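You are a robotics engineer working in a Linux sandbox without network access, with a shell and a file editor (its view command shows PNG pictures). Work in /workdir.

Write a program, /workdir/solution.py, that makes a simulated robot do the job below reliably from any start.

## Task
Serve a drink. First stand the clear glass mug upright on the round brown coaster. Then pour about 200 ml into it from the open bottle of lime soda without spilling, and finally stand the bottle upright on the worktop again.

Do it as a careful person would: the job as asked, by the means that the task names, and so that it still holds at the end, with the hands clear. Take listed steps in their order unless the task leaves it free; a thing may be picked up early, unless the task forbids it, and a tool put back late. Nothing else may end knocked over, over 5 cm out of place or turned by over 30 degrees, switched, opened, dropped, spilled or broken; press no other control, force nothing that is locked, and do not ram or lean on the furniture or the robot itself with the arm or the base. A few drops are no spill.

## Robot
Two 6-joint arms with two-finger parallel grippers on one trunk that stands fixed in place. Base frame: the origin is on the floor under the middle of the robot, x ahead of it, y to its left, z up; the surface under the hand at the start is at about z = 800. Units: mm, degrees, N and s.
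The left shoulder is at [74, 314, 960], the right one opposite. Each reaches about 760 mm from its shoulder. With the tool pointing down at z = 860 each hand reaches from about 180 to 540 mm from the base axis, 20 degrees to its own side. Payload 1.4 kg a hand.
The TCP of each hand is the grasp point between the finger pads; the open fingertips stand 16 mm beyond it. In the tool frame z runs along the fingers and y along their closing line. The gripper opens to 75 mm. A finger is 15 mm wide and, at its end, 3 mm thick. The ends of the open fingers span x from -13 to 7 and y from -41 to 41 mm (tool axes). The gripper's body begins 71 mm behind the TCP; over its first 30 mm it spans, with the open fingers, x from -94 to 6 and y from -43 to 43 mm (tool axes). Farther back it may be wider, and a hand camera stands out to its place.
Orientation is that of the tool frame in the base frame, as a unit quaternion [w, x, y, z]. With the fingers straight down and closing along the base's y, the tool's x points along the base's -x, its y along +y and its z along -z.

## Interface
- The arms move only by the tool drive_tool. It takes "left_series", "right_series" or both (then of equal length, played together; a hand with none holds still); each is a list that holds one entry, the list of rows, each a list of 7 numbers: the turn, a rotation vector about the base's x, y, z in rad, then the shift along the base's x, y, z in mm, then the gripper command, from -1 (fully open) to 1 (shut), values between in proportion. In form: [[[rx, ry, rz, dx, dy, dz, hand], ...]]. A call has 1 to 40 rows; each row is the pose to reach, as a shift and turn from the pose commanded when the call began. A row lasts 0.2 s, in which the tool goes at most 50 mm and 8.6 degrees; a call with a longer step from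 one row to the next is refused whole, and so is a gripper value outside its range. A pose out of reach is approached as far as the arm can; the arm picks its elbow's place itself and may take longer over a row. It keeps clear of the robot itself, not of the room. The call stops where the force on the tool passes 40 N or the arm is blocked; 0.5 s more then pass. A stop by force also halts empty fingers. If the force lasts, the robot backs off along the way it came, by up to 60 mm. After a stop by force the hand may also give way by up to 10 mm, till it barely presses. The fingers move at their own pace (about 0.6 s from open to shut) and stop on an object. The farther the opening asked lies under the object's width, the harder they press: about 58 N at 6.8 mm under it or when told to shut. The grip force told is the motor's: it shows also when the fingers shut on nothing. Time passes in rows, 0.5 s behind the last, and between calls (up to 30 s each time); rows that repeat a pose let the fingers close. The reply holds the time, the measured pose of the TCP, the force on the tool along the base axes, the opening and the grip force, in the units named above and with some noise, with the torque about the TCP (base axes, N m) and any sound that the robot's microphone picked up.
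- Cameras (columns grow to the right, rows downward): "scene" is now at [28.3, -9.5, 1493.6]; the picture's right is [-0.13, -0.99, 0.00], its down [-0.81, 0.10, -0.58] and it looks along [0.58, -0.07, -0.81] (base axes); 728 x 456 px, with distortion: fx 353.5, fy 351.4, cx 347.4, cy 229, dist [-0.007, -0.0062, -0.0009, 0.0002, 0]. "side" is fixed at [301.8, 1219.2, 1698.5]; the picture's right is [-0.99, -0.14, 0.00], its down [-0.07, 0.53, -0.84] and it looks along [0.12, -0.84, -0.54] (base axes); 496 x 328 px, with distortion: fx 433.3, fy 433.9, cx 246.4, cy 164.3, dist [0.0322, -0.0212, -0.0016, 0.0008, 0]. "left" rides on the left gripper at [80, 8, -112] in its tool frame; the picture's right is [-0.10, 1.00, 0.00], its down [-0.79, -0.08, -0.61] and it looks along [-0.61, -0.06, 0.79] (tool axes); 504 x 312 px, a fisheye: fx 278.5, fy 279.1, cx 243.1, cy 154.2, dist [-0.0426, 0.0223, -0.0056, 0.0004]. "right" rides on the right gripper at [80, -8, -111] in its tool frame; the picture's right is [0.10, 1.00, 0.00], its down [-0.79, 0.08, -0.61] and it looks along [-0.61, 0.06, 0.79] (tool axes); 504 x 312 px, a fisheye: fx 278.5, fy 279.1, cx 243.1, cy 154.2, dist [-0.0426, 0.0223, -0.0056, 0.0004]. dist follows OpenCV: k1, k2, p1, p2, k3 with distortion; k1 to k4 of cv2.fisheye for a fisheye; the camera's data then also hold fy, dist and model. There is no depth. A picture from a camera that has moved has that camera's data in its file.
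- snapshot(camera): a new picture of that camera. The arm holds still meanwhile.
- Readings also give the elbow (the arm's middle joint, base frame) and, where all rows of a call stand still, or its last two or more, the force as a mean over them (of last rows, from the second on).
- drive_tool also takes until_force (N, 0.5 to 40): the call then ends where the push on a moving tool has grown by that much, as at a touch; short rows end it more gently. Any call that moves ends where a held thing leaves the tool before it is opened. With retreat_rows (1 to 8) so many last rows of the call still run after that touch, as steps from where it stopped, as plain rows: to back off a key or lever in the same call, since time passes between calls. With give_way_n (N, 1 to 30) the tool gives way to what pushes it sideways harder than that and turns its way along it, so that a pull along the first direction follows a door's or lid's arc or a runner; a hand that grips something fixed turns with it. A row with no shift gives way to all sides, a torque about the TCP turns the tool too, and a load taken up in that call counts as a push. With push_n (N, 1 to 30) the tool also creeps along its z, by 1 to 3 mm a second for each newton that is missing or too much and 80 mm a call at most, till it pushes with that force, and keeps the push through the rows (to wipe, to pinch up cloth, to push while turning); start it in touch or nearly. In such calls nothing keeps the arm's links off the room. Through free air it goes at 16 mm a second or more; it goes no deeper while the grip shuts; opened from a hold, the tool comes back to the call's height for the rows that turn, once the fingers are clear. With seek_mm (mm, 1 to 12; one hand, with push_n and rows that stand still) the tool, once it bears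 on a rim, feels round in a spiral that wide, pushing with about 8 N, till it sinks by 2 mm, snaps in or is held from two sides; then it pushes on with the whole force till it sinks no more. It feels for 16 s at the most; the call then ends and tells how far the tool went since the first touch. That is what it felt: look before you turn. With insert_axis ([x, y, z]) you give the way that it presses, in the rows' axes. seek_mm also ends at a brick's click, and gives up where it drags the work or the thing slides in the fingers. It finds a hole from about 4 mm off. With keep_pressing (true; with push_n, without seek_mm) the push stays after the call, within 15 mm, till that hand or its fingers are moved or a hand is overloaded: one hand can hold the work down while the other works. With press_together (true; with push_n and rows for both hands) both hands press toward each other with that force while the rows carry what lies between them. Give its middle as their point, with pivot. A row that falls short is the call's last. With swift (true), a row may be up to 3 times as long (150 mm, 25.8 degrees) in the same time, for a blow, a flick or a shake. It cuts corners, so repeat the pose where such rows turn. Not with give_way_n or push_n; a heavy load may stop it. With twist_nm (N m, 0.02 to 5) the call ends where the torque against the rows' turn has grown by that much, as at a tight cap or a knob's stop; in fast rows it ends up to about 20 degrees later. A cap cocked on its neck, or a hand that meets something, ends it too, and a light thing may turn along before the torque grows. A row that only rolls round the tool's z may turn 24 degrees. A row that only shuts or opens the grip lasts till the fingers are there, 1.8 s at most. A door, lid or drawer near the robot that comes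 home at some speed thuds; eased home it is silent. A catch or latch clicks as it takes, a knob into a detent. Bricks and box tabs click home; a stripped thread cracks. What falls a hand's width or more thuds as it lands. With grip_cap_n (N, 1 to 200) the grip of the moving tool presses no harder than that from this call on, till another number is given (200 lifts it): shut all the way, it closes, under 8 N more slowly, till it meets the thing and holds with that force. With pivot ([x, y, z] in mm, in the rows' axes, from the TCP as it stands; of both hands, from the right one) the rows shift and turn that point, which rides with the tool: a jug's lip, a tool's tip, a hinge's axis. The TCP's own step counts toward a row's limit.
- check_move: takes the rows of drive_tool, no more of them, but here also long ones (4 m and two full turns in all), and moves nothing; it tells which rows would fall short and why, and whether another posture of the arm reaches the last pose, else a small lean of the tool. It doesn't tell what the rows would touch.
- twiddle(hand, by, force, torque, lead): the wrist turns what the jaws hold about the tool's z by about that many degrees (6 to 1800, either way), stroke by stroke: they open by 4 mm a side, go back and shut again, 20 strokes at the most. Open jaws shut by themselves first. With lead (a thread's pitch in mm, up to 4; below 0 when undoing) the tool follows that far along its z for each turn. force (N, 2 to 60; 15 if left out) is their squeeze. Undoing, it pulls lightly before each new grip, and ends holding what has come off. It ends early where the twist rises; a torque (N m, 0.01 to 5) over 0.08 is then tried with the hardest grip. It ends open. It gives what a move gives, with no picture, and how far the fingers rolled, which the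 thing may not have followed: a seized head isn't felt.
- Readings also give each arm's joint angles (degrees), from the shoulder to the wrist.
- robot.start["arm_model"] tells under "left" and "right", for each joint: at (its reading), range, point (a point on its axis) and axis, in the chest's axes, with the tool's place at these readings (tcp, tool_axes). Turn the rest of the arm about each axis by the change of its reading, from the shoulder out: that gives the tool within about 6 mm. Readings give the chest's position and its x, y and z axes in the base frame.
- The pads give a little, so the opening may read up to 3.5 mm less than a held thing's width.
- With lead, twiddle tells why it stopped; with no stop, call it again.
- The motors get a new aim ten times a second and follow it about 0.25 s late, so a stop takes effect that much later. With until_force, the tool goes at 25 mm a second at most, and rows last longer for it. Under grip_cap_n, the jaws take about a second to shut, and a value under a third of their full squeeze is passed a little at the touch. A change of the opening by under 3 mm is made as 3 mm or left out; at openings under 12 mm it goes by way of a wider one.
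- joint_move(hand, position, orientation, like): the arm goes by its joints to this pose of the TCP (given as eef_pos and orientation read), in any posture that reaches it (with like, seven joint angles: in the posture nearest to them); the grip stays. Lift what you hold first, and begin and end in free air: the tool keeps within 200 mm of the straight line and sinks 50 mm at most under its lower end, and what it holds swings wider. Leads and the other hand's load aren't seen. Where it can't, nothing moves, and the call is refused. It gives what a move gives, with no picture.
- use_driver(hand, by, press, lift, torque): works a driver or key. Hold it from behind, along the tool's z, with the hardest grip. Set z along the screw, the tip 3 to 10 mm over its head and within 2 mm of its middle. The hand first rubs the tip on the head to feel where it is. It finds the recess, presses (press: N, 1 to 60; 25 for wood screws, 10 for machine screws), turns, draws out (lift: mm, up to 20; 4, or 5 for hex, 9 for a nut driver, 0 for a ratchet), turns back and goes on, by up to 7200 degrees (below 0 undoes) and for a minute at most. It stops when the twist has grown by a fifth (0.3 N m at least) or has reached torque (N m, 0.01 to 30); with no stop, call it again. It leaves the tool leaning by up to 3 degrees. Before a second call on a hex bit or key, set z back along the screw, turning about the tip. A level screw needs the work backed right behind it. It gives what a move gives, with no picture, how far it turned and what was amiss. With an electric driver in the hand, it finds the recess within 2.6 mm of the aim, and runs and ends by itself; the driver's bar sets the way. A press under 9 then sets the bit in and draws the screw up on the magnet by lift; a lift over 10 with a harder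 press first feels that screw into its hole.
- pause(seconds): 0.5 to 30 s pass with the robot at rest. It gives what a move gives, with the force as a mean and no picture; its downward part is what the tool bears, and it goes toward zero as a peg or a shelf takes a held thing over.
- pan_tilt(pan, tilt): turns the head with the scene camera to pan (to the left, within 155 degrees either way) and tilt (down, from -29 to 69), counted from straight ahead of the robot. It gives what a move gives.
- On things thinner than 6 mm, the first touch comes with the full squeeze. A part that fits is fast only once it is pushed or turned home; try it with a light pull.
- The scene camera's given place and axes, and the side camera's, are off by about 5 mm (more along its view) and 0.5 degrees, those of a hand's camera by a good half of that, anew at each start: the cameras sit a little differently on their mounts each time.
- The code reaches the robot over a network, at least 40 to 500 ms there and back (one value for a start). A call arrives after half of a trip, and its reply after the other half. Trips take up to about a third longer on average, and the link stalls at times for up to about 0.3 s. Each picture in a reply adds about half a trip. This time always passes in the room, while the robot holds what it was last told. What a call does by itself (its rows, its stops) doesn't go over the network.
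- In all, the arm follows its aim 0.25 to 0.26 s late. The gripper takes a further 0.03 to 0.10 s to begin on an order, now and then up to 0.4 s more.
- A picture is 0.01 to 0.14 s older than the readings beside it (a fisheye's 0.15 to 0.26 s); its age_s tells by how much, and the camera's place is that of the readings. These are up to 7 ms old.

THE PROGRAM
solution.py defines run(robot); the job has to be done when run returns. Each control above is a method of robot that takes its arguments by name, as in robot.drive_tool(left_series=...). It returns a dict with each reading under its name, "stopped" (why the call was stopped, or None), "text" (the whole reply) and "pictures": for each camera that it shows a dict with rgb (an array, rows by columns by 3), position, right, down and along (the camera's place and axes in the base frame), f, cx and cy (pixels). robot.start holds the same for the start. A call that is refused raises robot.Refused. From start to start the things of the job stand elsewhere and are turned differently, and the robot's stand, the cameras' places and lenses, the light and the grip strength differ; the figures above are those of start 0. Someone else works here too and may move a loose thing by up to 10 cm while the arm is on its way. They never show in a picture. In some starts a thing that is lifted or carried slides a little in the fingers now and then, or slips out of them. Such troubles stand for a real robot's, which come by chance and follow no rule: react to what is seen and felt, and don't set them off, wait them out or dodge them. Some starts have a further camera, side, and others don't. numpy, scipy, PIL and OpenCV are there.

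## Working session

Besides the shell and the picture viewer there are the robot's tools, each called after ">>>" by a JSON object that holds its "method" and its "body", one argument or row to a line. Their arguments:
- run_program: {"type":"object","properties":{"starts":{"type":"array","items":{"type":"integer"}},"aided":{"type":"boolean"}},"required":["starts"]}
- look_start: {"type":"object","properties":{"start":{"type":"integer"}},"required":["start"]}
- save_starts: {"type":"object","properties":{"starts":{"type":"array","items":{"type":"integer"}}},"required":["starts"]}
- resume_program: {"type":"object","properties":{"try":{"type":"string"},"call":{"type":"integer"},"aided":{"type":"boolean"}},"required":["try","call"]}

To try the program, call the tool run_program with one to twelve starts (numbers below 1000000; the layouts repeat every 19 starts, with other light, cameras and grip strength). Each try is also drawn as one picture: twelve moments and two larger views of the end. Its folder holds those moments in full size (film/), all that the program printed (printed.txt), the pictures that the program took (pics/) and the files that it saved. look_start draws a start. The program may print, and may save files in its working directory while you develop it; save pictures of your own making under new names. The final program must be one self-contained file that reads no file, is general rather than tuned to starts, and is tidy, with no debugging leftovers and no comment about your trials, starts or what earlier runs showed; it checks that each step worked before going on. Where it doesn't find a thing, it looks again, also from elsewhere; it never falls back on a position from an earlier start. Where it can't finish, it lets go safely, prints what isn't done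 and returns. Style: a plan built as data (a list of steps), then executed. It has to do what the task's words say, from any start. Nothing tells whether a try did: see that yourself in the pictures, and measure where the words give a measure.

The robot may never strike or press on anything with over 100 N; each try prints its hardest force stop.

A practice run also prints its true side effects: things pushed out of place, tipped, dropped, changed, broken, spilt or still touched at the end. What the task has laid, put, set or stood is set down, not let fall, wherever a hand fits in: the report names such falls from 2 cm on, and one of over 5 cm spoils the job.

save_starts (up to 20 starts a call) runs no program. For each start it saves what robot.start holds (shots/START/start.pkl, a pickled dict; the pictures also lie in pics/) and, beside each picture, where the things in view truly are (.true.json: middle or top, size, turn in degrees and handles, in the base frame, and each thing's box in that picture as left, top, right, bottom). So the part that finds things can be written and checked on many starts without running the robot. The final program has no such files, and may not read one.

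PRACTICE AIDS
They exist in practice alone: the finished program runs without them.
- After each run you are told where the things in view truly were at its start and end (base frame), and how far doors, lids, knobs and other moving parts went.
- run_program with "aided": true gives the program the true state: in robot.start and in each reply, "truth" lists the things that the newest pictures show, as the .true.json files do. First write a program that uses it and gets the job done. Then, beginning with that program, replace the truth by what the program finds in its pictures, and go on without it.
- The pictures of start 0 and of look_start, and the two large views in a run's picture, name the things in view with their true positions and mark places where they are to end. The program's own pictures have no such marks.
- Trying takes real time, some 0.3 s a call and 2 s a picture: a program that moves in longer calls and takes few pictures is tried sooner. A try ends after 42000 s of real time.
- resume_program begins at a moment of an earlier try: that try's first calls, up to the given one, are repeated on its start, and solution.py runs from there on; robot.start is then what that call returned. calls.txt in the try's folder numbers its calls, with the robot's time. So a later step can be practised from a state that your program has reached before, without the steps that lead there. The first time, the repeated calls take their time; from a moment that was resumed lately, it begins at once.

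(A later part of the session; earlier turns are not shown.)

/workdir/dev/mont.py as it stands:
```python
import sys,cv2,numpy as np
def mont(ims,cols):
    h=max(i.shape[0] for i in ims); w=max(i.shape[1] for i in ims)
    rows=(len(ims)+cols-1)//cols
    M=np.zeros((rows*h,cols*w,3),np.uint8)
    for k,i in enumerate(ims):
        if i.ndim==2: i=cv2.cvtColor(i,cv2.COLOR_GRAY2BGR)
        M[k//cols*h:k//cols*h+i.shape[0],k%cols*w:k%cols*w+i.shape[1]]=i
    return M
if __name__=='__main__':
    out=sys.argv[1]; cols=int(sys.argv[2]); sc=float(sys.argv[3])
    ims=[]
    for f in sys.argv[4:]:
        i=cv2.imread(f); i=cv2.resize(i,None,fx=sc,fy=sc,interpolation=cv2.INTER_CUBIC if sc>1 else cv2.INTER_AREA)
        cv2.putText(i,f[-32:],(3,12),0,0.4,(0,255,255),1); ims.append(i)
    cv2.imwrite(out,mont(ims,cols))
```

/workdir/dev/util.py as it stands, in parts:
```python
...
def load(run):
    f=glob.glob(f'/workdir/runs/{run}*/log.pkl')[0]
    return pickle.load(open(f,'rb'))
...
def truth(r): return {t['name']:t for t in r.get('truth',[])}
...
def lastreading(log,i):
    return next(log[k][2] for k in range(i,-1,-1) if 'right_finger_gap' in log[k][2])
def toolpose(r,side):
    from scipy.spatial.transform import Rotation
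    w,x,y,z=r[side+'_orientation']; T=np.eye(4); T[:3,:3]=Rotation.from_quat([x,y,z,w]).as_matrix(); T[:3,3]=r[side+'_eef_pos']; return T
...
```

>>> {"method": "run_program", "body": {
  "starts": [25,19,26,8,10,14],
  "aided": true
}}

```text
start 25: the program ran to its end; ended at 429 s after 241 calls; force stops 0; side effects: none; picture: runs/013_start25/film.png
truly, at the start (base frame, mm): glass mug middle [597.0, 143.0, 847.0], turned 39.0 degrees; coaster middle [450.0, -45.0, 803.0], turned -114.0 degrees; bottle of lime soda middle [501.0, -229.0, 907.0], turned 94.0 degrees; main worktop top [725.0, -50.0, 800.0], turned 0.0 degrees; kitchen scale tare button middle [694.0, 385.0, 819.0], slid to -0.0 (shut 0.0, open 2.0); top drawer middle [545.0, -330.0, 636.0], slid to 0.0 (shut 0.0, open 360.0); bottle cap middle [700.0, -220.0, 808.0], turned 0.0 degrees; kitchen scale middle [780.0, 440.0, 809.0], turned -90.0 degrees
truly, at the end (base frame, mm): glass mug middle [465.0, -46.0, 853.0], turned 10.0 degrees; coaster middle [450.0, -45.0, 803.0], turned -115.0 degrees; bottle of lime soda middle [491.0, -246.0, 907.0], turned 83.0 degrees; main worktop top [725.0, -50.0, 800.0], turned 0.0 degrees
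truly, parts that move: kitchen scale tare button slides from 0 (shut) to 2 (open) mm: -0 at the start, -0 to -0 on the way, -0 at the end; top drawer slides from 0 (shut) to 360 (open) mm: 0 at the start, 0 to 0 on the way, 0 at the end; kettle switch turns from 0 (shut) to 14 (open) degrees: 0 at the start, 0 to 0 on the way, 0 at the end; electric kettle lid turns from 0 (shut) to 82 (open) degrees: -0 at the start, -0 to -0 on the way, -0 at the end
Trouble in the step 'pick up the mug': stopped in row 8 (left hand): the held thing left the tool; the commanded pose is now the measured one
Trouble in the step 'pick up the bottle': the bottle slid down in the fingers
Trouble in the step 'pick up the bottle': the bottle slid down in the fingers
Trouble in the step 'pick up the bottle': the bottle slid down in the fingers
Done: the mug stands on the coaster with about 196 ml in it.

start 19: the program ran to its end; ended at 202 s after 111 calls; force stops 0; side effects: none; picture: runs/013_start19/film.png
truly, at the start (base frame, mm): glass mug middle [596.0, 353.0, 847.0], turned 87.0 degrees; coaster middle [460.0, 65.0, 803.0], turned -48.0 degrees; bottle of lime soda middle [453.0, -174.0, 907.0], turned -36.0 degrees; main worktop top [725.0, 0.0, 800.0], turned 0.0 degrees; top drawer middle [545.0, -280.0, 636.0], slid to 0.0 (shut 0.0, open 360.0); bottle cap middle [700.0, -170.0, 808.0], turned 0.0 degrees; grey and yellow cloth middle [807.0, -417.0, 825.0], its own corners [[796.0, -466.0, 804.0], [922.0, -407.0, 805.0], [877.0, -529.0, 805.0], [644.0, -424.0, 806.0]], 34% lying open; kitchen scale tare button middle [694.0, 435.0, 819.0], slid to -0.0 (shut 0.0, open 2.0)
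truly, at the end (base frame, mm): glass mug middle [468.0, 77.0, 853.0], turned 48.0 degrees; coaster middle [460.0, 65.0, 803.0], turned -48.0 degrees; bottle of lime soda middle [451.0, -175.0, 907.0], turned -28.0 degrees; main worktop top [725.0, 0.0, 800.0], turned 0.0 degrees
truly, parts that move: top drawer slides from 0 (shut) to 360 (open) mm: 0 at the start, 0 to 0 on the way, 0 at the end; kitchen scale tare button slides from 0 (shut) to 2 (open) mm: -0 at the start, -0 to -0 on the way, -0 at the end; kettle switch turns from 0 (shut) to 14 (open) degrees: 0 at the start, 0 to 0 on the way, 0 at the end; electric kettle lid turns from 0 (shut) to 82 (open) degrees: -0 at the start, -0 to -0 on the way, -0 at the end
Done: the mug stands on the coaster with about 193 ml in it.

start 26: the program ran to its end; ended at 183 s after 119 calls; force stops 0; side effects: none; picture: runs/013_start26/film.png
truly, at the start (base frame, mm): glass mug middle [506.0, 344.0, 847.0], turned -48.0 degrees; coaster middle [468.0, 77.0, 803.0], turned 5.0 degrees; bottle of lime soda middle [535.0, -137.0, 907.0], turned -30.0 degrees; main worktop top [675.0, 0.0, 800.0], turned 0.0 degrees; top drawer middle [495.0, -280.0, 636.0], slid to 0.0 (shut 0.0, open 360.0); bottle cap middle [650.0, -170.0, 808.0], turned 0.0 degrees; grey and yellow cloth middle [757.0, -417.0, 825.0], its own corners [[746.0, -466.0, 804.0], [872.0, -407.0, 805.0], [827.0, -529.0, 805.0], [594.0, -424.0, 806.0]], 34% lying open; kitchen scale tare button middle [644.0, 435.0, 819.0], slid to -0.0 (shut 0.0, open 2.0)
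truly, at the end (base frame, mm): glass mug middle [466.0, 56.0, 853.0], turned -88.0 degrees; coaster middle [468.0, 77.0, 803.0], turned 5.0 degrees; bottle of lime soda middle [536.0, -135.0, 907.0], turned -27.0 degrees; main worktop top [675.0, 0.0, 800.0], turned 0.0 degrees; kitchen scale tare button middle [644.0, 435.0, 819.0], slid to -0.0 (shut 0.0, open 2.0); bottle cap middle [650.0, -170.0, 808.0], turned 0.0 degrees
truly, parts that move: top drawer slides from 0 (shut) to 360 (open) mm: 0 at the start, 0 to 0 on the way, 0 at the end; kitchen scale tare button slides from 0 (shut) to 2 (open) mm: -0 at the start, -0 to -0 on the way, -0 at the end; kettle switch turns from 0 (shut) to 14 (open) degrees: 0 at the start, 0 to 0 on the way, 0 at the end; electric kettle lid turns from 0 (shut) to 82 (open) degrees: -0 at the start, -0 to -0 on the way, -0 at the end
Done: the mug stands on the coaster with about 202 ml in it.

start 8: the program ran to its end; ended at 176 s after 115 calls; force stops 0; side effects: none; picture: runs/013_start8/film.png
truly, at the start (base frame, mm): glass mug middle [587.0, 206.0, 847.0], turned -75.0 degrees; coaster middle [468.0, -35.0, 803.0], turned -106.0 degrees; bottle of lime soda middle [492.0, -282.0, 907.0], turned 47.0 degrees; main worktop top [725.0, -50.0, 800.0], turned 0.0 degrees; kitchen scale tare button middle [694.0, 385.0, 819.0], slid to -0.0 (shut 0.0, open 2.0); top drawer middle [545.0, -330.0, 636.0], slid to 0.0 (shut 0.0, open 360.0); bottle cap middle [700.0, -220.0, 808.0], turned 0.0 degrees; kitchen scale middle [780.0, 440.0, 809.0], turned -90.0 degrees
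truly, at the end (base frame, mm): glass mug middle [464.0, -53.0, 853.0], turned -106.0 degrees; coaster middle [468.0, -35.0, 803.0], turned -106.0 degrees; bottle of lime soda middle [494.0, -277.0, 907.0], turned 48.0 degrees; main worktop top [725.0, -50.0, 800.0], turned 0.0 degrees
truly, parts that move: kitchen scale tare button slides from 0 (shut) to 2 (open) mm: -0 at the start, -0 to -0 on the way, -0 at the end; top drawer slides from 0 (shut) to 360 (open) mm: 0 at the start, 0 to 0 on the way, 0 at the end; kettle switch turns from 0 (shut) to 14 (open) degrees: 0 at the start, 0 to 0 on the way, 0 at the end; electric kettle lid turns from 0 (shut) to 82 (open) degrees: -0 at the start, -0 to -0 on the way, -0 at the end
Done: the mug stands on the coaster with about 196 ml in it.

start 10: the program ran to its end; ended at 227 s after 114 calls; force stops 0; side effects: none; picture: runs/013_start10/film.png
truly, at the start (base frame, mm): glass mug middle [388.0, 230.0, 847.0], turned -71.0 degrees; coaster middle [453.0, 79.0, 803.0], turned -12.0 degrees; bottle of lime soda middle [458.0, -245.0, 907.0], turned -1.0 degrees; main worktop top [675.0, -50.0, 800.0], turned 0.0 degrees; top drawer middle [495.0, -330.0, 636.0], slid to 0.0 (shut 0.0, open 360.0); kitchen scale tare button middle [644.0, 385.0, 819.0], slid to -0.0 (shut 0.0, open 2.0); bottle cap middle [650.0, -220.0, 808.0], turned 0.0 degrees
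truly, at the end (base frame, mm): glass mug middle [458.0, 57.0, 853.0], turned -78.0 degrees; coaster middle [453.0, 79.0, 803.0], turned -12.0 degrees; bottle of lime soda middle [459.0, -246.0, 907.0], turned -8.0 degrees; main worktop top [675.0, -50.0, 800.0], turned 0.0 degrees; kitchen scale tare button middle [644.0, 385.0, 819.0], slid to -0.0 (shut 0.0, open 2.0); bottle cap middle [650.0, -220.0, 808.0], turned 0.0 degrees
truly, parts that move: top drawer slides from 0 (shut) to 360 (open) mm: 0 at the start, 0 to 0 on the way, 0 at the end; kitchen scale tare button slides from 0 (shut) to 2 (open) mm: -0 at the start, -0 to -0 on the way, -0 at the end; kettle switch turns from 0 (shut) to 14 (open) degrees: 0 at the start, 0 to 0 on the way, 0 at the end; electric kettle lid turns from 0 (shut) to 82 (open) degrees: -0 at the start, -0 to -0 on the way, -0 at the end
Done: the mug stands on the coaster with about 187 ml in it.

start 14: the program ran to its end; ended at 198 s after 113 calls; force stops 0; side effects: none; picture: runs/013_start14/film.png
truly, at the start (base frame, mm): glass mug middle [404.0, 155.0, 847.0], turned 86.0 degrees; coaster middle [545.0, 44.0, 803.0], turned 72.0 degrees; bottle of lime soda middle [450.0, -256.0, 907.0], turned -143.0 degrees; main worktop top [675.0, -50.0, 800.0], turned 0.0 degrees; kitchen scale tare button middle [644.0, 385.0, 819.0], slid to -0.0 (shut 0.0, open 2.0); top drawer middle [495.0, -330.0, 636.0], slid to 0.0 (shut 0.0, open 360.0); bottle cap middle [650.0, -220.0, 808.0], turned 0.0 degrees; kitchen scale middle [730.0, 440.0, 809.0], turned -90.0 degrees
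truly, at the end (base frame, mm): glass mug middle [547.0, 66.0, 853.0], turned 81.0 degrees; coaster middle [545.0, 44.0, 803.0], turned 72.0 degrees; bottle of lime soda middle [450.0, -254.0, 907.0], turned -143.0 degrees; main worktop top [675.0, -50.0, 800.0], turned 0.0 degrees; bottle cap middle [650.0, -220.0, 808.0], turned 0.0 degrees; kitchen scale tare button middle [644.0, 385.0, 819.0], slid to -0.0 (shut 0.0, open 2.0)
truly, parts that move: kitchen scale tare button slides from 0 (shut) to 2 (open) mm: -0 at the start, -0 to -0 on the way, -0 at the end; top drawer slides from 0 (shut) to 360 (open) mm: 0 at the start, 0 to 0 on the way, 0 at the end; kettle switch turns from 0 (shut) to 14 (open) degrees: 0 at the start, 0 to 0 on the way, 0 at the end; electric kettle lid turns from 0 (shut) to 82 (open) degrees: -0 at the start, -0 to -0 on the way, -0 at the end; dial turns from 0 (shut) to 355 (open) degrees: 0 at the start, 0 to 0 on the way, 0 at the end
Done: the mug stands on the coaster with about 210 ml in it.
```

```bash
cd /workdir/dev; cat w10.py | head -30; python w10.py 013_start25 013_start19 013_start26 013_start8 013_start10 013_start14; for s in 25 19 26 8 10 14; do echo "-- $s"; grep -E "grip |TROUBLE|served" /workdir/runs/013_start$s/notes.txt | cut -c1-110 | awk '/served/{s=s" "$5"/"$7; next}{print} END{print s}'; done
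```

```text
from util import *; from lib import *
for run in sys.argv[1:]:
    log=load(run); print(run); out=[]
    for i,(n,kw,r,tag) in enumerate(log):
        T=truth(r)
        if tag in('stand the mug on the coaster',) or (tag=='look at the mug on the coaster' and len(out)<20):
            if 'coaster' in T: co=np.array(T['coaster']['centre'])
            if 'glass mug' in T:
                t=T['glass mug']; c=np.array(t['centre'])-19.5*along(t['yaw']); rr=lastreading(log,i); tp=toolpose(rr,'left'); h=bearing(tp[:3,2]) if tag[0]=='s' else h
                try: d=turn(UP,-h)@(c-co); out.append(f"{i}{n[0]}:({d[0]:.0f},{d[1]:.0f},{t['foot_top_z'][0]-806:.0f},t{t['tilt']},g{rr['left_finger_gap']:.0f})")
                except NameError: pass
        if tag=='reach for the bottle': break
        if 'coaster' in T: co=np.array(T['coaster']['centre'])
    print('  ',' '.join(out[:16]))
013_start25
   47d:(-1,-5,28,t2,g6) 48s:(-1,-5,28,t2,g6) 49s:(-1,-5,28,t2,g6) 50d:(-1,-8,24,t3,g6) 51d:(-2,-5,-1,t3,g5) 52d:(-2,-5,-1,t3,g5) 53d:(0,-6,0,t0,g14) 54d:(0,-6,0,t0,g26) 55d:(0,-6,0,t0,g48) 56d:(-0,-6,0,t0,g48) 57d:(-0,-6,0,t0,g75) 58s:(-0,-6,0,t0,g75)
013_start19
   21d:(-3,3,28,t1,g6) 22s:(-3,3,28,t1,g6) 23s:(-3,3,28,t1,g6) 24d:(-4,-4,31,t1,g6) 25d:(-4,-5,0,t1,g6) 26d:(-4,-5,0,t1,g6) 27d:(-3,-5,0,t0,g14) 28d:(-3,-5,0,t0,g26) 29d:(-3,-5,0,t0,g48) 30d:(-3,-5,0,t0,g48) 31d:(-3,-5,0,t0,g75) 32s:(-3,-5,0,t0,g75)
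013_start26
   20d:(-3,4,30,t1,g7) 21s:(-3,4,30,t1,g7) 22s:(-3,4,30,t1,g7) 23d:(-3,-1,31,t1,g7) 24d:(-3,-1,29,t1,g7) 25d:(-2,-3,0,t1,g7) 26d:(-2,-3,0,t0,g7) 27d:(-2,-3,0,t0,g14) 28d:(-2,-3,0,t0,g26) 29d:(-2,-3,0,t0,g48) 30d:(-2,-3,0,t0,g48) 31d:(-2,-3,0,t0,g75) 32s:(-2,-3,0,t0,g75)
013_start8
   20d:(-7,3,29,t2,g6) 21s:(-7,3,29,t2,g6) 22s:(-7,3,29,t2,g6) 23d:(-4,0,29,t2,g6) 24d:(1,1,27,t2,g6) 25d:(1,1,26,t2,g6) 26d:(-1,2,0,t1,g6) 27d:(-1,2,0,t1,g6) 28d:(1,1,0,t0,g14) 29d:(1,1,0,t0,g26) 30d:(1,1,0,t0,g48) 31d:(1,1,0,t0,g48) 32d:(1,1,0,t0,g75) 33s:(1,1,0,t0,g75)
013_start10
   19d:(-5,2,24,t2,g6) 20s:(-4,2,23,t3,g6) 21s:(-4,2,23,t3,g6) 22d:(-4,-3,24,t3,g6) 23d:(-1,-3,-2,t4,g5) 24d:(-1,-3,-2,t4,g5) 25d:(2,-2,0,t0,g14) 26d:(2,-2,0,t0,g26) 27d:(2,-2,0,t0,g47) 28d:(2,-2,0,t0,g47) 29d:(2,-2,0,t0,g74) 30s:(2,-2,0,t0,g74)
013_start14
   23d:(-2,-6,29,t1,g6) 24s:(-2,-6,29,t1,g6) 25s:(-2,-6,29,t1,g6) 26d:(-1,1,26,t1,g6) 27d:(-3,1,0,t1,g6) 28d:(-3,1,0,t1,g6) 29d:(-2,2,0,t0,g14) 30d:(-2,2,0,t0,g26) 31d:(-2,2,0,t0,g48) 32d:(-2,2,0,t0,g48) 33d:(-2,2,0,t0,g75) 34s:(-2,2,0,t0,g75)
-- 25
 20    37 L1 TROUBLE pick up the mug stopped in row 8 (left hand): the held thing left the tool; the commanded
 73   130 L1 grip 0.76 [-6.5 2.1 83.7] [1.1 -2.8 -0.0] lean 2.97
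 78   137 L1 grip 0.73 [19.9 -1.7 137.1] [-1.1 7.4 0.0] lean 3.12
 78   137 L1 TROUBLE pick up the bottle the bottle slid down in the fingers
 79   137 L1 grip 0.72 [20.0 -1.8 137.2] [-1.1 7.6 0.1] lean 3.30
 80   137 L1 grip 0.73 [20.0 -1.7 136.9] [-1.1 7.1 0.0] lean 2.83
 83   145 L1 grip 0.73 [19.9 -1.8 137.6] [-0.7 9.5 0.1] lean 1.71
108   193 L1 grip 0.74 [-8.2 2.3 82.6] [0.9 -2.7 0.0] lean 2.86
113   201 L1 grip 0.74 [19.9 -2.0 138.0] [-0.1 6.9 0.0] lean 2.00
113   201 L1 TROUBLE pick up the bottle the bottle slid down in the fingers
114   201 L1 grip 0.75 [19.9 -2.0 138.0] [-0.2 6.9 0.1] lean 1.99
115   201 L1 grip 0.74 [19.8 -1.9 138.0] [-0.1 6.9 0.0] lean 2.04
118   209 L1 grip 0.73 [19.4 -1.8 138.0] [-0.4 8.7 0.1] lean 0.76
143   256 L1 grip 0.69 [-9.2 1.8 81.8] [0.4 -2.5 -0.0] lean 2.51
148   263 L1 grip 0.75 [18.0 -1.0 130.7] [0.4 4.9 0.0] lean 1.41
148   263 L1 TROUBLE pick up the bottle the bottle slid down in the fingers
149   263 L1 grip 0.75 [18.0 -1.0 130.6] [0.6 4.7 0.0] lean 1.33
150   263 L1 grip 0.74 [18.2 -0.9 130.4] [0.7 4.5 0.0] lean 1.14
153   271 L1 grip 0.73 [17.4 -0.8 130.1] [0.3 6.3 0.0] lean 0.99
183   325 L1 grip 0.71 [-10.1 1.7 81.6] [0.6 -1.6 0.0] lean 1.71
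186   331 L1 grip 0.68 [2.3 0.5 84.4] [0.3 -1.2 -0.0] lean 0.87
188   336 L1 grip 0.70 [0.5 0.2 84.5] [-0.3 0.7 0.0] lean 1.74
190   343 L1 grip 0.82 [1.5 -0.2 84.4] [-0.6 -0.9 -0.0] lean 48.31
223   386 L1 grip 0.81 [-1.4 -0.2 87.5] [-1.2 -1.4 -0.0] lean 61.68
226   395 L1 grip 0.71 [-3.3 0.1 87.2] [-0.6 -0.7 -0.0] lean 3.19
230   402 L1 grip 0.70 [-2.5 -0.1 87.5] [-0.7 0.0 -0.0] lean 0.77
233   409 L1 grip 0.68 [-2.6 0.0 86.9] [-0.5 0.1 -0.0] lean 0.75
 67.00/0.00 70.00/0.00 73.00/0.00 76.00/32.62 79.00/37.89 81.00/70.89 83.00/100.12 85.00/143.24 85.99/174.61 86.29/197.66 60.00/195.56
-- 19
 49    90 L1 grip 0.74 [-8.2 -0.1 82.1] [0.1 -2.5 -0.0] lean 2.41
 51    94 L1 grip 0.74 [0.1 0.1 84.7] [0.0 -0.1 0.0] lean 0.53
 53    99 L1 grip 0.76 [-0.9 0.2 84.4] [0.5 -0.1 0.0] lean 1.00
 56   108 L1 grip 0.86 [-0.6 0.0 84.4] [0.3 -0.5 0.0] lean 49.50
 93   156 L1 grip 0.85 [0.6 0.3 85.2] [0.5 -3.3 0.0] lean 55.60
 96   164 L1 grip 0.73 [0.1 0.0 85.0] [-0.2 -3.4 -0.0] lean 6.24
100   174 L1 grip 0.73 [2.3 0.5 85.8] [0.1 -2.8 0.0] lean 0.92
103   181 L1 grip 0.71 [1.9 0.6 85.5] [0.2 -2.2 0.0] lean 0.35
 67.00/0.00 70.00/0.00 73.00/0.00 76.00/0.00 79.00/0.00 81.00/25.71 83.00/34.37 85.00/72.79 87.00/122.42 88.58/159.96 89.10/185.08 60.00/193.47
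-- 26
 48    77 L1 grip 0.71 [-10.0 -1.5 83.5] [-0.2 -2.9 -0.0] lean 2.99
 51    81 L1 grip 0.71 [-0.8 0.0 85.1] [0.2 0.2 0.0] lean 0.38
 53    86 L1 grip 0.74 [-0.1 0.3 86.2] [0.4 -1.2 0.0] lean 2.27
 57    95 L1 grip 0.81 [0.7 0.5 86.3] [0.5 -1.0 0.0] lean 49.92
100   143 L1 grip 0.81 [1.0 0.5 86.5] [0.4 -1.1 0.0] lean 59.60
103   151 L1 grip 0.75 [-0.2 0.3 86.2] [0.3 -1.0 0.0] lean 2.95
108   158 L1 grip 0.73 [-0.1 0.3 86.2] [0.4 -1.0 0.0] lean 0.53
111   164 L1 grip 0.71 [-0.3 0.2 86.3] [0.1 -0.0 0.0] lean 0.54
 67.00/0.00 70.00/0.00 73.00/0.00 76.00/0.00 79.00/30.88 81.00/36.13 83.00/65.22 85.00/100.12 87.00/143.24 87.99/172.52 88.33/195.56 60.00/195.56 60.00/201.85
-- 8
 49    75 L1 grip 0.76 [-9.3 0.6 83.5] [1.0 -1.9 -0.0] lean 2.14
 51    78 L1 grip 0.73 [-0.8 0.0 85.6] [-0.1 0.4 0.0] lean 0.21
 53    84 L1 grip 0.75 [-0.3 0.2 85.2] [0.2 -1.5 -0.0] lean 2.91
 57    92 L1 grip 0.87 [-0.4 -0.2 85.4] [-0.4 -0.5 -0.0] lean 51.14
 97   136 L1 grip 0.89 [-0.6 -0.4 85.3] [-0.8 -0.7 -0.0] lean 61.51
100   143 L1 grip 0.73 [0.1 -0.1 86.1] [-0.6 0.5 -0.0] lean 4.80
104   150 L1 grip 0.72 [-0.6 -0.2 85.7] [-0.4 0.2 -0.0] lean 0.60
107   156 L1 grip 0.73 [-2.1 -0.4 84.9] [-0.9 4.1 0.0] lean 3.42
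 67.00/0.00 70.00/0.00 73.00/0.00 76.00/0.00 79.00/30.88 81.00/39.66 83.00/54.09 85.00/96.15 87.00/141.15 87.99/170.42 88.42/191.37 60.00/191.37 60.00/195.56
-- 10
 47    91 L1 grip 0.70 [-7.1 -0.1 82.6] [0.3 -2.6 0.0] lean 2.62
 49    95 L1 grip 0.73 [1.0 0.1 84.5] [-0.1 -0.0 -0.0] lean 0.63
 51   103 L1 grip 0.74 [1.1 -0.0 84.4] [-0.2 -0.5 -0.0] lean 1.29
 54   112 L1 grip 0.82 [0.8 0.1 84.1] [-0.0 -1.0 -0.0] lean 49.12
 95   174 L1 grip 0.83 [-8.2 -0.3 87.5] [-0.5 -4.3 -0.0] lean 54.50
 98   183 L1 grip 0.75 [-9.1 -0.5 87.4] [-0.5 -4.4 -0.0] lean 7.66
103   196 L1 grip 0.76 [-8.6 -0.3 87.6] [-0.3 -3.7 -0.0] lean 0.79
106   204 L1 grip 0.75 [-9.5 -0.5 87.2] [-0.4 -2.3 -0.0] lean 0.94
 67.00/0.00 70.00/0.00 73.00/0.00 76.00/0.00 79.00/0.00 81.00/18.99 83.00/32.62 85.00/74.70 87.00/86.31 89.00/130.71 90.45/164.14 90.97/187.18 60.00/187.18
-- 14
 50    86 L1 grip 0.75 [-6.3 -1.4 85.0] [0.2 -2.5 -0.0] lean 2.46
 52    90 L1 grip 0.75 [0.9 -0.1 85.5] [-0.0 0.4 0.0] lean 0.28
 54    97 L1 grip 0.76 [1.3 0.0 85.2] [0.1 -0.8 0.0] lean 1.89
 57   106 L1 grip 0.87 [1.4 0.2 85.6] [-0.2 -0.1 -0.0] lean 50.65
 94   152 L1 grip 0.81 [0.4 -0.0 84.7] [0.3 -2.1 0.0] lean 57.18
 97   160 L1 grip 0.73 [1.4 0.0 85.3] [-0.0 -1.2 -0.0] lean 3.94
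102   172 L1 grip 0.73 [1.0 -0.0 85.4] [0.0 -0.2 -0.0] lean 1.31
105   178 L1 grip 0.73 [0.7 -0.0 85.2] [-0.0 1.3 0.0] lean 0.72
 67.00/0.00 70.00/0.00 73.00/0.00 76.00/0.00 79.00/36.13 81.00/46.81 83.00/78.55 85.00/120.36 86.99/162.05 87.29/203.95 60.00/210.25
```

```bash
cd /workdir/dev; python - <<'E'
from util import *; from lib import *
def show(run,idx):
    log=load(run); print(run)
    for i in idx:
        n,kw,r,tag=log[i]; t=truth(r).get('bottle of lime soda'); rr=lastreading(log,i); T=toolpose(rr,'right')
        if n!='drive_tool': continue
        c=np.array(t['centre']); loc=(c-T[:3,3])@T[:3,:3]
        print(i,'%.1f'%rr['clock'],len(kw['right_series'][0]),'tcp',T[:3,3].round(),'c',c,'t',t['tilt'],'z',t['foot_top_z'][0]-800,'tool',np.round(loc),'gap',rr['right_finger_gap'],'grip',rr['right_gripper_force'],'F',np.round(rr['right_force']),r.get('stopped') or '')
show('013_start25',[*range(69,78),*range(105,113),*range(140,148),*range(180,187)])
show('012_start26',[*range(99,107),*range(153,159)])
show('012_start19',[*range(48,58)])
E
```

```text
013_start25
69 125.9 6 tcp [ 495. -233.  901.] c [ 501. -229.  907.] t 0 z 0.0 tool [-8.  3.  3.] gap 75.0 grip 0.0 F [-3. -0.  0.] 
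70 128.5 4 tcp [ 496. -230.  900.] c [ 501. -230.  907.] t 0 z 0.0 tool [-9. -1.  2.] gap 59.5 grip 17.6 F [-3.  0.  4.] 
71 130.1 4 tcp [ 496. -230.  900.] c [ 501. -230.  907.] t 0 z 0.0 tool [-9. -1.  2.] gap 59.5 grip 17.7 F [-2.  2.  2.] 
73 133.7 8 tcp [ 495. -230.  923.] c [ 500. -232.  928.] t 1 z 20.0 tool [-6. -3.  2.] gap 59.5 grip 17.0 F [  3.   0. -10.] 
74 134.8 2 tcp [ 505. -230.  950.] c [ 496. -233.  908.] t 1 z 0.0 tool [43. -2.  4.] gap 60.5 grip 0.0 F [-0.  1. -4.] 
75 136.0 2 tcp [ 504. -229.  950.] c [ 496. -234.  908.] t 1 z 0.0 tool [42. -5.  3.] gap 57.7 grip 17.0 F [-1. -0. -0.] 
76 137.2 2 tcp [ 505. -228.  949.] c [ 496. -234.  908.] t 1 z 0.0 tool [42. -5.  3.] gap 57.7 grip 17.1 F [-2. -1.  3.] 
105 191.7 4 tcp [ 487. -236.  898.] c [ 495. -236.  907.] t 0 z 0.0 tool [-11.  -1.   4.] gap 59.5 grip 17.3 F [-2. -0.  2.] 
106 193.2 4 tcp [ 487. -236.  898.] c [ 495. -236.  907.] t 0 z 0.0 tool [-11.  -1.   4.] gap 59.5 grip 17.7 F [-2.  1.  3.] 
108 197.0 8 tcp [ 498. -236.  949.] c [ 492. -239.  907.] t 0 z 0.0 tool [42. -2.  6.] gap 58.0 grip 16.8 F [-2.  0. -4.] 
109 198.8 2 tcp [ 497. -234.  948.] c [ 492. -239.  907.] t 0 z 0.0 tool [41. -5.  6.] gap 57.4 grip 17.3 F [-2. -1.  4.] 
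110 200.0 2 tcp [ 498. -236.  948.] c [ 492. -239.  907.] t 0 z 0.0 tool [41. -3.  6.] gap 57.4 grip 17.5 F [-1.  0.  2.] 
111 201.2 2 tcp [ 497. -235.  947.] c [ 492. -239.  907.] t 0 z 0.0 tool [40. -4.  6.] gap 57.4 grip 17.7 F [1. 1. 2.] 
140 254.1 4 tcp [ 484. -240.  898.] c [ 491. -240.  907.] t 0 z 0.0 tool [-11.  -0.   3.] gap 58.3 grip 17.0 F [-3.  0.  0.] 
141 255.7 4 tcp [ 484. -240.  898.] c [ 491. -240.  907.] t 0 z 0.0 tool [-11.  -0.   3.] gap 58.0 grip 17.2 F [-4. -1.  1.] 
143 259.8 8 tcp [ 494. -241.  942.] c [ 490. -242.  907.] t 0 z 0.0 tool [34. -1.  7.] gap 57.7 grip 17.1 F [ 1.  0. -6.] 
144 261.0 2 tcp [ 492. -239.  942.] c [ 488. -242.  907.] t 1 z 0.0 tool [34. -2.  7.] gap 57.7 grip 17.0 F [ 5.  1. -3.] 
145 262.1 2 tcp [ 492. -239.  941.] c [ 488. -243.  907.] t 1 z 0.0 tool [34. -4.  7.] gap 57.7 grip 17.4 F [ 1.  0. -2.] 
146 263.3 2 tcp [ 491. -240.  941.] c [ 488. -243.  907.] t 1 z 0.0 tool [33. -3.  7.] gap 57.7 grip 17.3 F [ 3.  0. -2.] 
180 323.2 4 tcp [ 482. -241.  898.] c [ 489. -243.  907.] t 0 z 0.0 tool [-11.  -3.   3.] gap 58.3 grip 16.9 F [-1.  0.  2.] 
181 324.9 4 tcp [ 482. -242.  898.] c [ 489. -243.  907.] t 0 z 0.0 tool [-11.  -1.   3.] gap 58.0 grip 17.5 F [-0.  0.  2.] 
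183 328.9 8 tcp [ 479. -240.  922.] c [ 486. -241.  929.] t 1 z 21.0 tool [-9. -1.  4.] gap 58.0 grip 16.8 F [ 0.  1. -9.] 
184 330.6 2 tcp [ 481. -244.  924.] c [ 488. -243.  931.] t 1 z 24.0 tool [-9. -0.  4.] gap 58.0 grip 17.2 F [ 1.  2. -4.] 
186 335.7 13 tcp [ 488. -182.  928.] c [ 495. -183.  936.] t 1 z 28.0 tool [-10.  -4.   2.] gap 58.0 grip 17.9 F [-8.  0. -5.] 
012_start26
100 165.6 4 tcp [ 543. -135.  885.] c [ 535. -137.  907.] t 0 z 0.0 tool [-17.  -0. -16.] gap 57.1 grip 19.8 F [-4. -2.  0.] 
101 167.1 4 tcp [ 543. -135.  885.] c [ 535. -137.  907.] t 0 z 0.0 tool [-17.  -0. -16.] gap 57.1 grip 19.3 F [-4. -3.  2.] 
103 170.1 8 tcp [ 552. -133.  930.] c [ 533. -139.  907.] t 0 z 0.0 tool [ 28.   1. -10.] gap 56.0 grip 19.3 F [-0. -0. -3.] 
104 171.2 2 tcp [ 551. -132.  929.] c [ 533. -140.  907.] t 0 z 0.0 tool [ 27.  -1. -11.] gap 56.0 grip 18.9 F [5. 1. 0.] 
105 172.3 2 tcp [ 550. -132.  928.] c [ 533. -140.  907.] t 0 z 0.0 tool [ 27.  -1. -10.] gap 56.0 grip 18.9 F [4. 1. 2.] 
106 173.3 2 tcp [ 551. -133.  928.] c [ 533. -140.  907.] t 0 z 0.0 tool [ 27.  -1. -10.] gap 56.0 grip 19.3 F [4. 0. 2.] 
154 258.3 4 tcp [ 542. -126.  886.] c [ 534. -130.  907.] t 0 z 0.0 tool [-16.  -1. -17.] gap 57.1 grip 18.6 F [-3. -1.  2.] 
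155 259.8 4 tcp [ 542. -126.  886.] c [ 534. -130.  907.] t 0 z 0.0 tool [-16.  -1. -17.] gap 57.1 grip 18.6 F [-3. -1.  1.] 
157 262.3 8 tcp [ 544. -128.  906.] c [ 535. -130.  926.] t 1 z 18.0 tool [-14.  -0. -16.] gap 57.1 grip 18.6 F [ 0.  0. -7.] 
158 263.4 2 tcp [ 542. -123.  915.] c [ 534. -127.  934.] t 0 z 27.0 tool [-14.  -1. -15.] gap 57.1 grip 17.9 F [ 5.  1. -7.] 
012_start19
49 89.5 4 tcp [ 456. -175.  876.] c [ 453. -174.  907.] t 0 z 0.0 tool [-26.   3. -16.] gap 59.3 grip 16.7 F [-3. -2.  2.] 
50 91.2 4 tcp [ 456. -175.  876.] c [ 453. -174.  907.] t 0 z 0.0 tool [-26.   3. -16.] gap 59.0 grip 17.4 F [-3. -1.  2.] 
52 94.7 8 tcp [ 458. -175.  906.] c [ 452. -174.  928.] t 1 z 21.0 tool [-17.   4. -15.] gap 58.2 grip 18.1 F [ 0.  0. -7.] 
54 98.7 13 tcp [542. -70. 930.] c [532. -78. 910.] t 9 z -3.0 tool [24.  1. -4.] gap 57.5 grip 18.5 F [-7. -2. -0.] 
55 100.0 2 tcp [543. -70. 930.] c [533. -78. 910.] t 9 z -3.0 tool [23.  1. -5.] gap 57.5 grip 18.1 F [-2. -1.  3.] 
56 101.2 2 tcp [544. -69. 929.] c [534. -77. 910.] t 10 z -3.0 tool [22.  1. -5.] gap 57.5 grip 18.4 F [-4. -2.  5.] 
57 102.6 2 tcp [544. -68. 929.] c [534. -76. 910.] t 10 z -3.0 tool [22.  1. -5.] gap 57.5 grip 18.4 F [1. 1. 6.] 
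```

```bash
cd /workdir/dev; python - <<'E'
from util import *; from lib import *
import os
for d in sorted(glob.glob('/workdir/runs/0*')):
    if not os.path.exists(d+'/log.pkl'): continue
    log=pickle.load(open(d+'/log.pkl','rb'))
    caps={kw['grip_cap_n'] for n,kw,r,t in log if 'grip_cap_n' in kw and 'right_series' in kw}
    g=[r['right_gripper_force'] for n,kw,r,t in log if 50<r.get('right_finger_gap',0)<64]
    gp=[r['right_finger_gap'] for n,kw,r,t in log if 50<r.get('right_finger_gap',0)<64]
    gl=[r['left_gripper_force'] for n,kw,r,t in log if 2<r.get('left_finger_gap',0)<12]
    if g: print(os.path.basename(d),caps,'med %.1f max %.1f gap %.1f'%(np.median(g),max(g),np.median(gp)),'left %.1f'%np.median(gl or [0]),'mugpicks',sum(1 for n,kw,r,t in log if kw.get('grip_cap_n') and 'left_series' in kw),'bottlepicks',sum(1 for n,kw,r,t in log if kw.get('grip_cap_n') and 'right_series' in kw))
E
```

```text
003_start0 {30} med 26.2 max 26.8 gap 58.0 left 35.5 mugpicks 1 bottlepicks 1
004_start1 {200} med 45.2 max 46.8 gap 53.4 left 53.8 mugpicks 1 bottlepicks 1
005_start0 set() med 0.1 max 0.1 gap 55.9 left 0.0 mugpicks 0 bottlepicks 0
006_start1 {22.0} med 20.0 max 21.2 gap 58.6 left 50.3 mugpicks 1 bottlepicks 1
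007_start0 {22.0} med 17.9 max 19.5 gap 59.6 left 48.5 mugpicks 1 bottlepicks 1
008_start1 {22.0} med 18.1 max 20.3 gap 58.2 left 49.5 mugpicks 2 bottlepicks 1
011_start11 {22.0} med 19.7 max 20.8 gap 58.6 left 51.2 mugpicks 1 bottlepicks 2
011_start12 {22.0} med 18.6 max 19.7 gap 57.7 left 50.4 mugpicks 2 bottlepicks 2
011_start13 {22.0} med 18.8 max 19.7 gap 58.2 left 50.1 mugpicks 1 bottlepicks 1
011_start18 {22.0} med 19.5 max 21.0 gap 59.5 left 53.4 mugpicks 1 bottlepicks 1
011_start5 {22.0} med 18.8 max 19.6 gap 57.8 left 49.9 mugpicks 1 bottlepicks 1
011_start9 {22.0} med 17.9 max 18.5 gap 58.9 left 46.7 mugpicks 1 bottlepicks 1
012_start19 {22.0} med 17.7 max 18.5 gap 57.7 left 45.4 mugpicks 1 bottlepicks 2
012_start21 {22.0} med 18.0 max 19.7 gap 57.2 left 45.4 mugpicks 1 bottlepicks 1
012_start22 {22.0} med 18.6 max 19.8 gap 58.3 left 48.0 mugpicks 1 bottlepicks 1
012_start23 {22.0} med 17.6 max 18.3 gap 57.4 left 50.2 mugpicks 1 bottlepicks 1
012_start25 {22.0} med 19.0 max 20.7 gap 57.0 left 47.1 mugpicks 2 bottlepicks 1
012_start26 {22.0} med 18.8 max 21.2 gap 57.1 left 49.2 mugpicks 3 bottlepicks 2
013_start10 {22.0} med 17.6 max 18.7 gap 57.6 left 48.0 mugpicks 1 bottlepicks 1
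013_start14 {22.0} med 17.9 max 18.5 gap 59.1 left 45.0 mugpicks 1 bottlepicks 1
013_start19 {22.0} med 17.6 max 18.2 gap 59.1 left 46.6 mugpicks 1 bottlepicks 1
013_start25 {22.0} med 17.3 max 18.2 gap 58.0 left 49.5 mugpicks 2 bottlepicks 4
013_start26 {22.0} med 19.2 max 20.2 gap 57.1 left 45.2 mugpicks 1 bottlepicks 1
013_start8 {22.0} med 19.5 max 20.3 gap 57.6 left 50.0 mugpicks 1 bottlepicks 1
```

```bash
cd /workdir/runs; ls 003_start0 004_start1; tail -n 5 003_start0/printed.txt 004_start1/printed.txt | cut -c1-200; cd ../dev; python - <<'E'
from util import *; from lib import *
for run in ('003','004'):
    log=load(run)
    print(run,[(i,r['right_finger_gap'],r['right_gripper_force']) for i,(n,kw,r,t) in enumerate(log) if 30<r.get('right_finger_gap',0)<70][:40:2])
    t=[truth(r).get('bottle of lime soda') for n,kw,r,tag in log if 'bottle of lime soda' in truth(r)]
    print(t[0]);print(t[-1])
E
```

```text
003_start0:
calls.txt
film
film.png
log.pkl
pics
printed.txt
solution.py

004_start1:
calls.txt
film
film.png
log.pkl
pics
printed.txt
solution.py
==> 003_start0/printed.txt <==
           ~~~~~~~~~~~~^^
Refused: row 1 steps farther than a row can; nothing moved

==> 004_start1/printed.txt <==
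   lower: gap -3.0 z 907.6 cmd 930.9 [-0.2, -0.8, 3.1]
   lower: gap -2.0 z 907.4 cmd 927.9 [-0.1, -0.9, 3.6]
right gap 74.9 0.0 None [-1.2, -0.9, 3.5]
right t=225.6 to [ 321. -214.  940.] err [-0.1  0.5 -2.7] [ 0.1  0.2 -0.2] F [-0.5, 2.7, -3.8] gap 74.9
   truth {'name': 'glass mug', 'centre': [578.0, 94.0, 853.0], 'yaw': 39.0, 'tilt': 0, 'foot_top_z': [806.0, 900.0]}
003 [(68, 58.1, 26.8), (71, 58.0, 26.1), (73, 58.0, 25.8)]
{'name': 'bottle of lime soda', 'centre': [453.0, -174.0, 907.0], 'size': [64.0, 64.0, 214.0], 'yaw': -36.0, 'tilt': 0, 'foot_top_z': [800.0, 1014.0]}
{'name': 'bottle of lime soda', 'centre': [478.0, -141.0, 908.0], 'size': [64.0, 64.0, 214.0], 'yaw': 9.0, 'tilt': 4, 'foot_top_z': [799.0, 1018.0]}
004 [(63, 54.1, 46.1), (66, 53.8, 44.7), (68, 53.8, 44.8), (72, 53.8, 44.7), (77, 53.8, 44.5), (82, 53.8, 45.3), (87, 53.8, 45.2), (92, 53.8, 45.2), (97, 53.8, 44.7), (102, 53.8, 44.9), (107, 53.8, 44.7), (112, 53.8, 44.7), (117, 53.8, 43.7), (122, 53.4, 44.2), (127, 53.4, 43.1), (132, 51.8, 46.2), (137, 51.8, 46.3), (144, 51.8, 45.2), (146, 51.8, 46.0), (148, 51.8, 45.7)]
{'name': 'bottle of lime soda', 'centre': [435.0, -179.0, 907.0], 'size': [64.0, 64.0, 214.0], 'yaw': -103.0, 'tilt': 0, 'foot_top_z': [800.0, 1014.0]}
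{'name': 'bottle of lime soda', 'centre': [461.0, -168.0, 907.0], 'size': [64.0, 64.0, 214.0], 'yaw': -103.0, 'tilt': 0, 'foot_top_z': [800.0, 1014.0]}
```

```bash
cd /workdir/dev; cp ../solution.py sol_013.py; python - <<'E'
from util import *
log=load('013_start25')
calls=[(n,kw) for n,kw,r,t in log[105:110]]
calls[0][1]['grip_cap_n']=32
open('../solution.py','w').write('CALLS=%r\n'%calls+'''
def run(robot):
    for n,kw in CALLS:
        r=getattr(robot,n)(**kw)
        print(n,r.get('right_eef_pos'),r.get('right_finger_gap'),r.get('right_gripper_force'),[t['foot_top_z'] for t in r.get('truth',[]) if t['name'].startswith('bottle of')])
''')
print([(n,list(kw)) for n,kw in calls])
E
sed -n 103,108p ../runs/013_start25/calls.txt
```

```text
[('drive_tool', ['right_series', 'grip_cap_n']), ('drive_tool', ['right_series']), ('snapshot', ['camera']), ('drive_tool', ['right_series']), ('drive_tool', ['right_series'])]
103 186.4 s snapshot
104 188.7 s drive_tool
105 191.7 s drive_tool
106 193.2 s drive_tool
107 193.5 s snapshot
108 197.0 s drive_tool
```

>>> {"method": "resume_program", "body": {
  "try": "013_start25",
  "call": 104,
  "aided": true
}}

```text
start 25: the program ran to its end; ended at 198 s after 5 calls; force stops 0; side effects: soda bottle is still touched; picture: runs/014_start25/film.png
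truly, at the start (base frame, mm): glass mug middle [597.0, 143.0, 847.0], turned 39.0 degrees; coaster middle [450.0, -45.0, 803.0], turned -114.0 degrees; bottle of lime soda middle [501.0, -229.0, 907.0], turned 94.0 degrees; main worktop top [725.0, -50.0, 800.0], turned 0.0 degrees; kitchen scale tare button middle [694.0, 385.0, 819.0], slid to -0.0 (shut 0.0, open 2.0); top drawer middle [545.0, -330.0, 636.0], slid to 0.0 (shut 0.0, open 360.0); bottle cap middle [700.0, -220.0, 808.0], turned 0.0 degrees; kitchen scale middle [780.0, 440.0, 809.0], turned -90.0 degrees
truly, at the end (base frame, mm): glass mug middle [465.0, -46.0, 853.0], turned 10.0 degrees; coaster middle [450.0, -45.0, 803.0], turned -115.0 degrees; bottle of lime soda middle [492.0, -239.0, 907.0], turned 85.0 degrees; main worktop top [725.0, -50.0, 800.0], turned 0.0 degrees; bottle cap middle [700.0, -220.0, 808.0], turned 0.0 degrees; top drawer middle [545.0, -330.0, 636.0], slid to 0.0 (shut 0.0, open 360.0); kettle switch middle [848.0, -114.0, 838.0], turned to 0.0 degrees (shut 0.0, open 14.0); grey and yellow cloth middle [807.0, -467.0, 825.0], its own corners [[796.0, -516.0, 804.0], [922.0, -457.0, 805.0], [877.0, -579.0, 805.0], [644.0, -474.0, 806.0]], 34% lying open
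truly, parts that move: kitchen scale tare button slides from 0 (shut) to 2 (open) mm: -0 at the start, -0 to -0 on the way, -0 at the end; top drawer slides from 0 (shut) to 360 (open) mm: 0 at the start, 0 to 0 on the way, 0 at the end; kettle switch turns from 0 (shut) to 14 (open) degrees: 0 at the start, 0 to 0 on the way, 0 at the end; electric kettle lid turns from 0 (shut) to 82 (open) degrees: -0 at the start, -0 to -0 on the way, -0 at the end
drive_tool [487.2, -235.8, 898.2] 57.7 30.7 [[800.0, 1014.0]]
drive_tool [487.2, -235.8, 898.2] 57.7 30.8 [[800.0, 1014.0]]
snapshot None None None [[800.0, 1014.0]]
drive_tool [494.4, -237.2, 939.1] 56.4 28.9 [[800.0, 1014.0]]
drive_tool [493.5, -235.0, 938.1] 56.4 28.9 [[800.0, 1014.0]]
```

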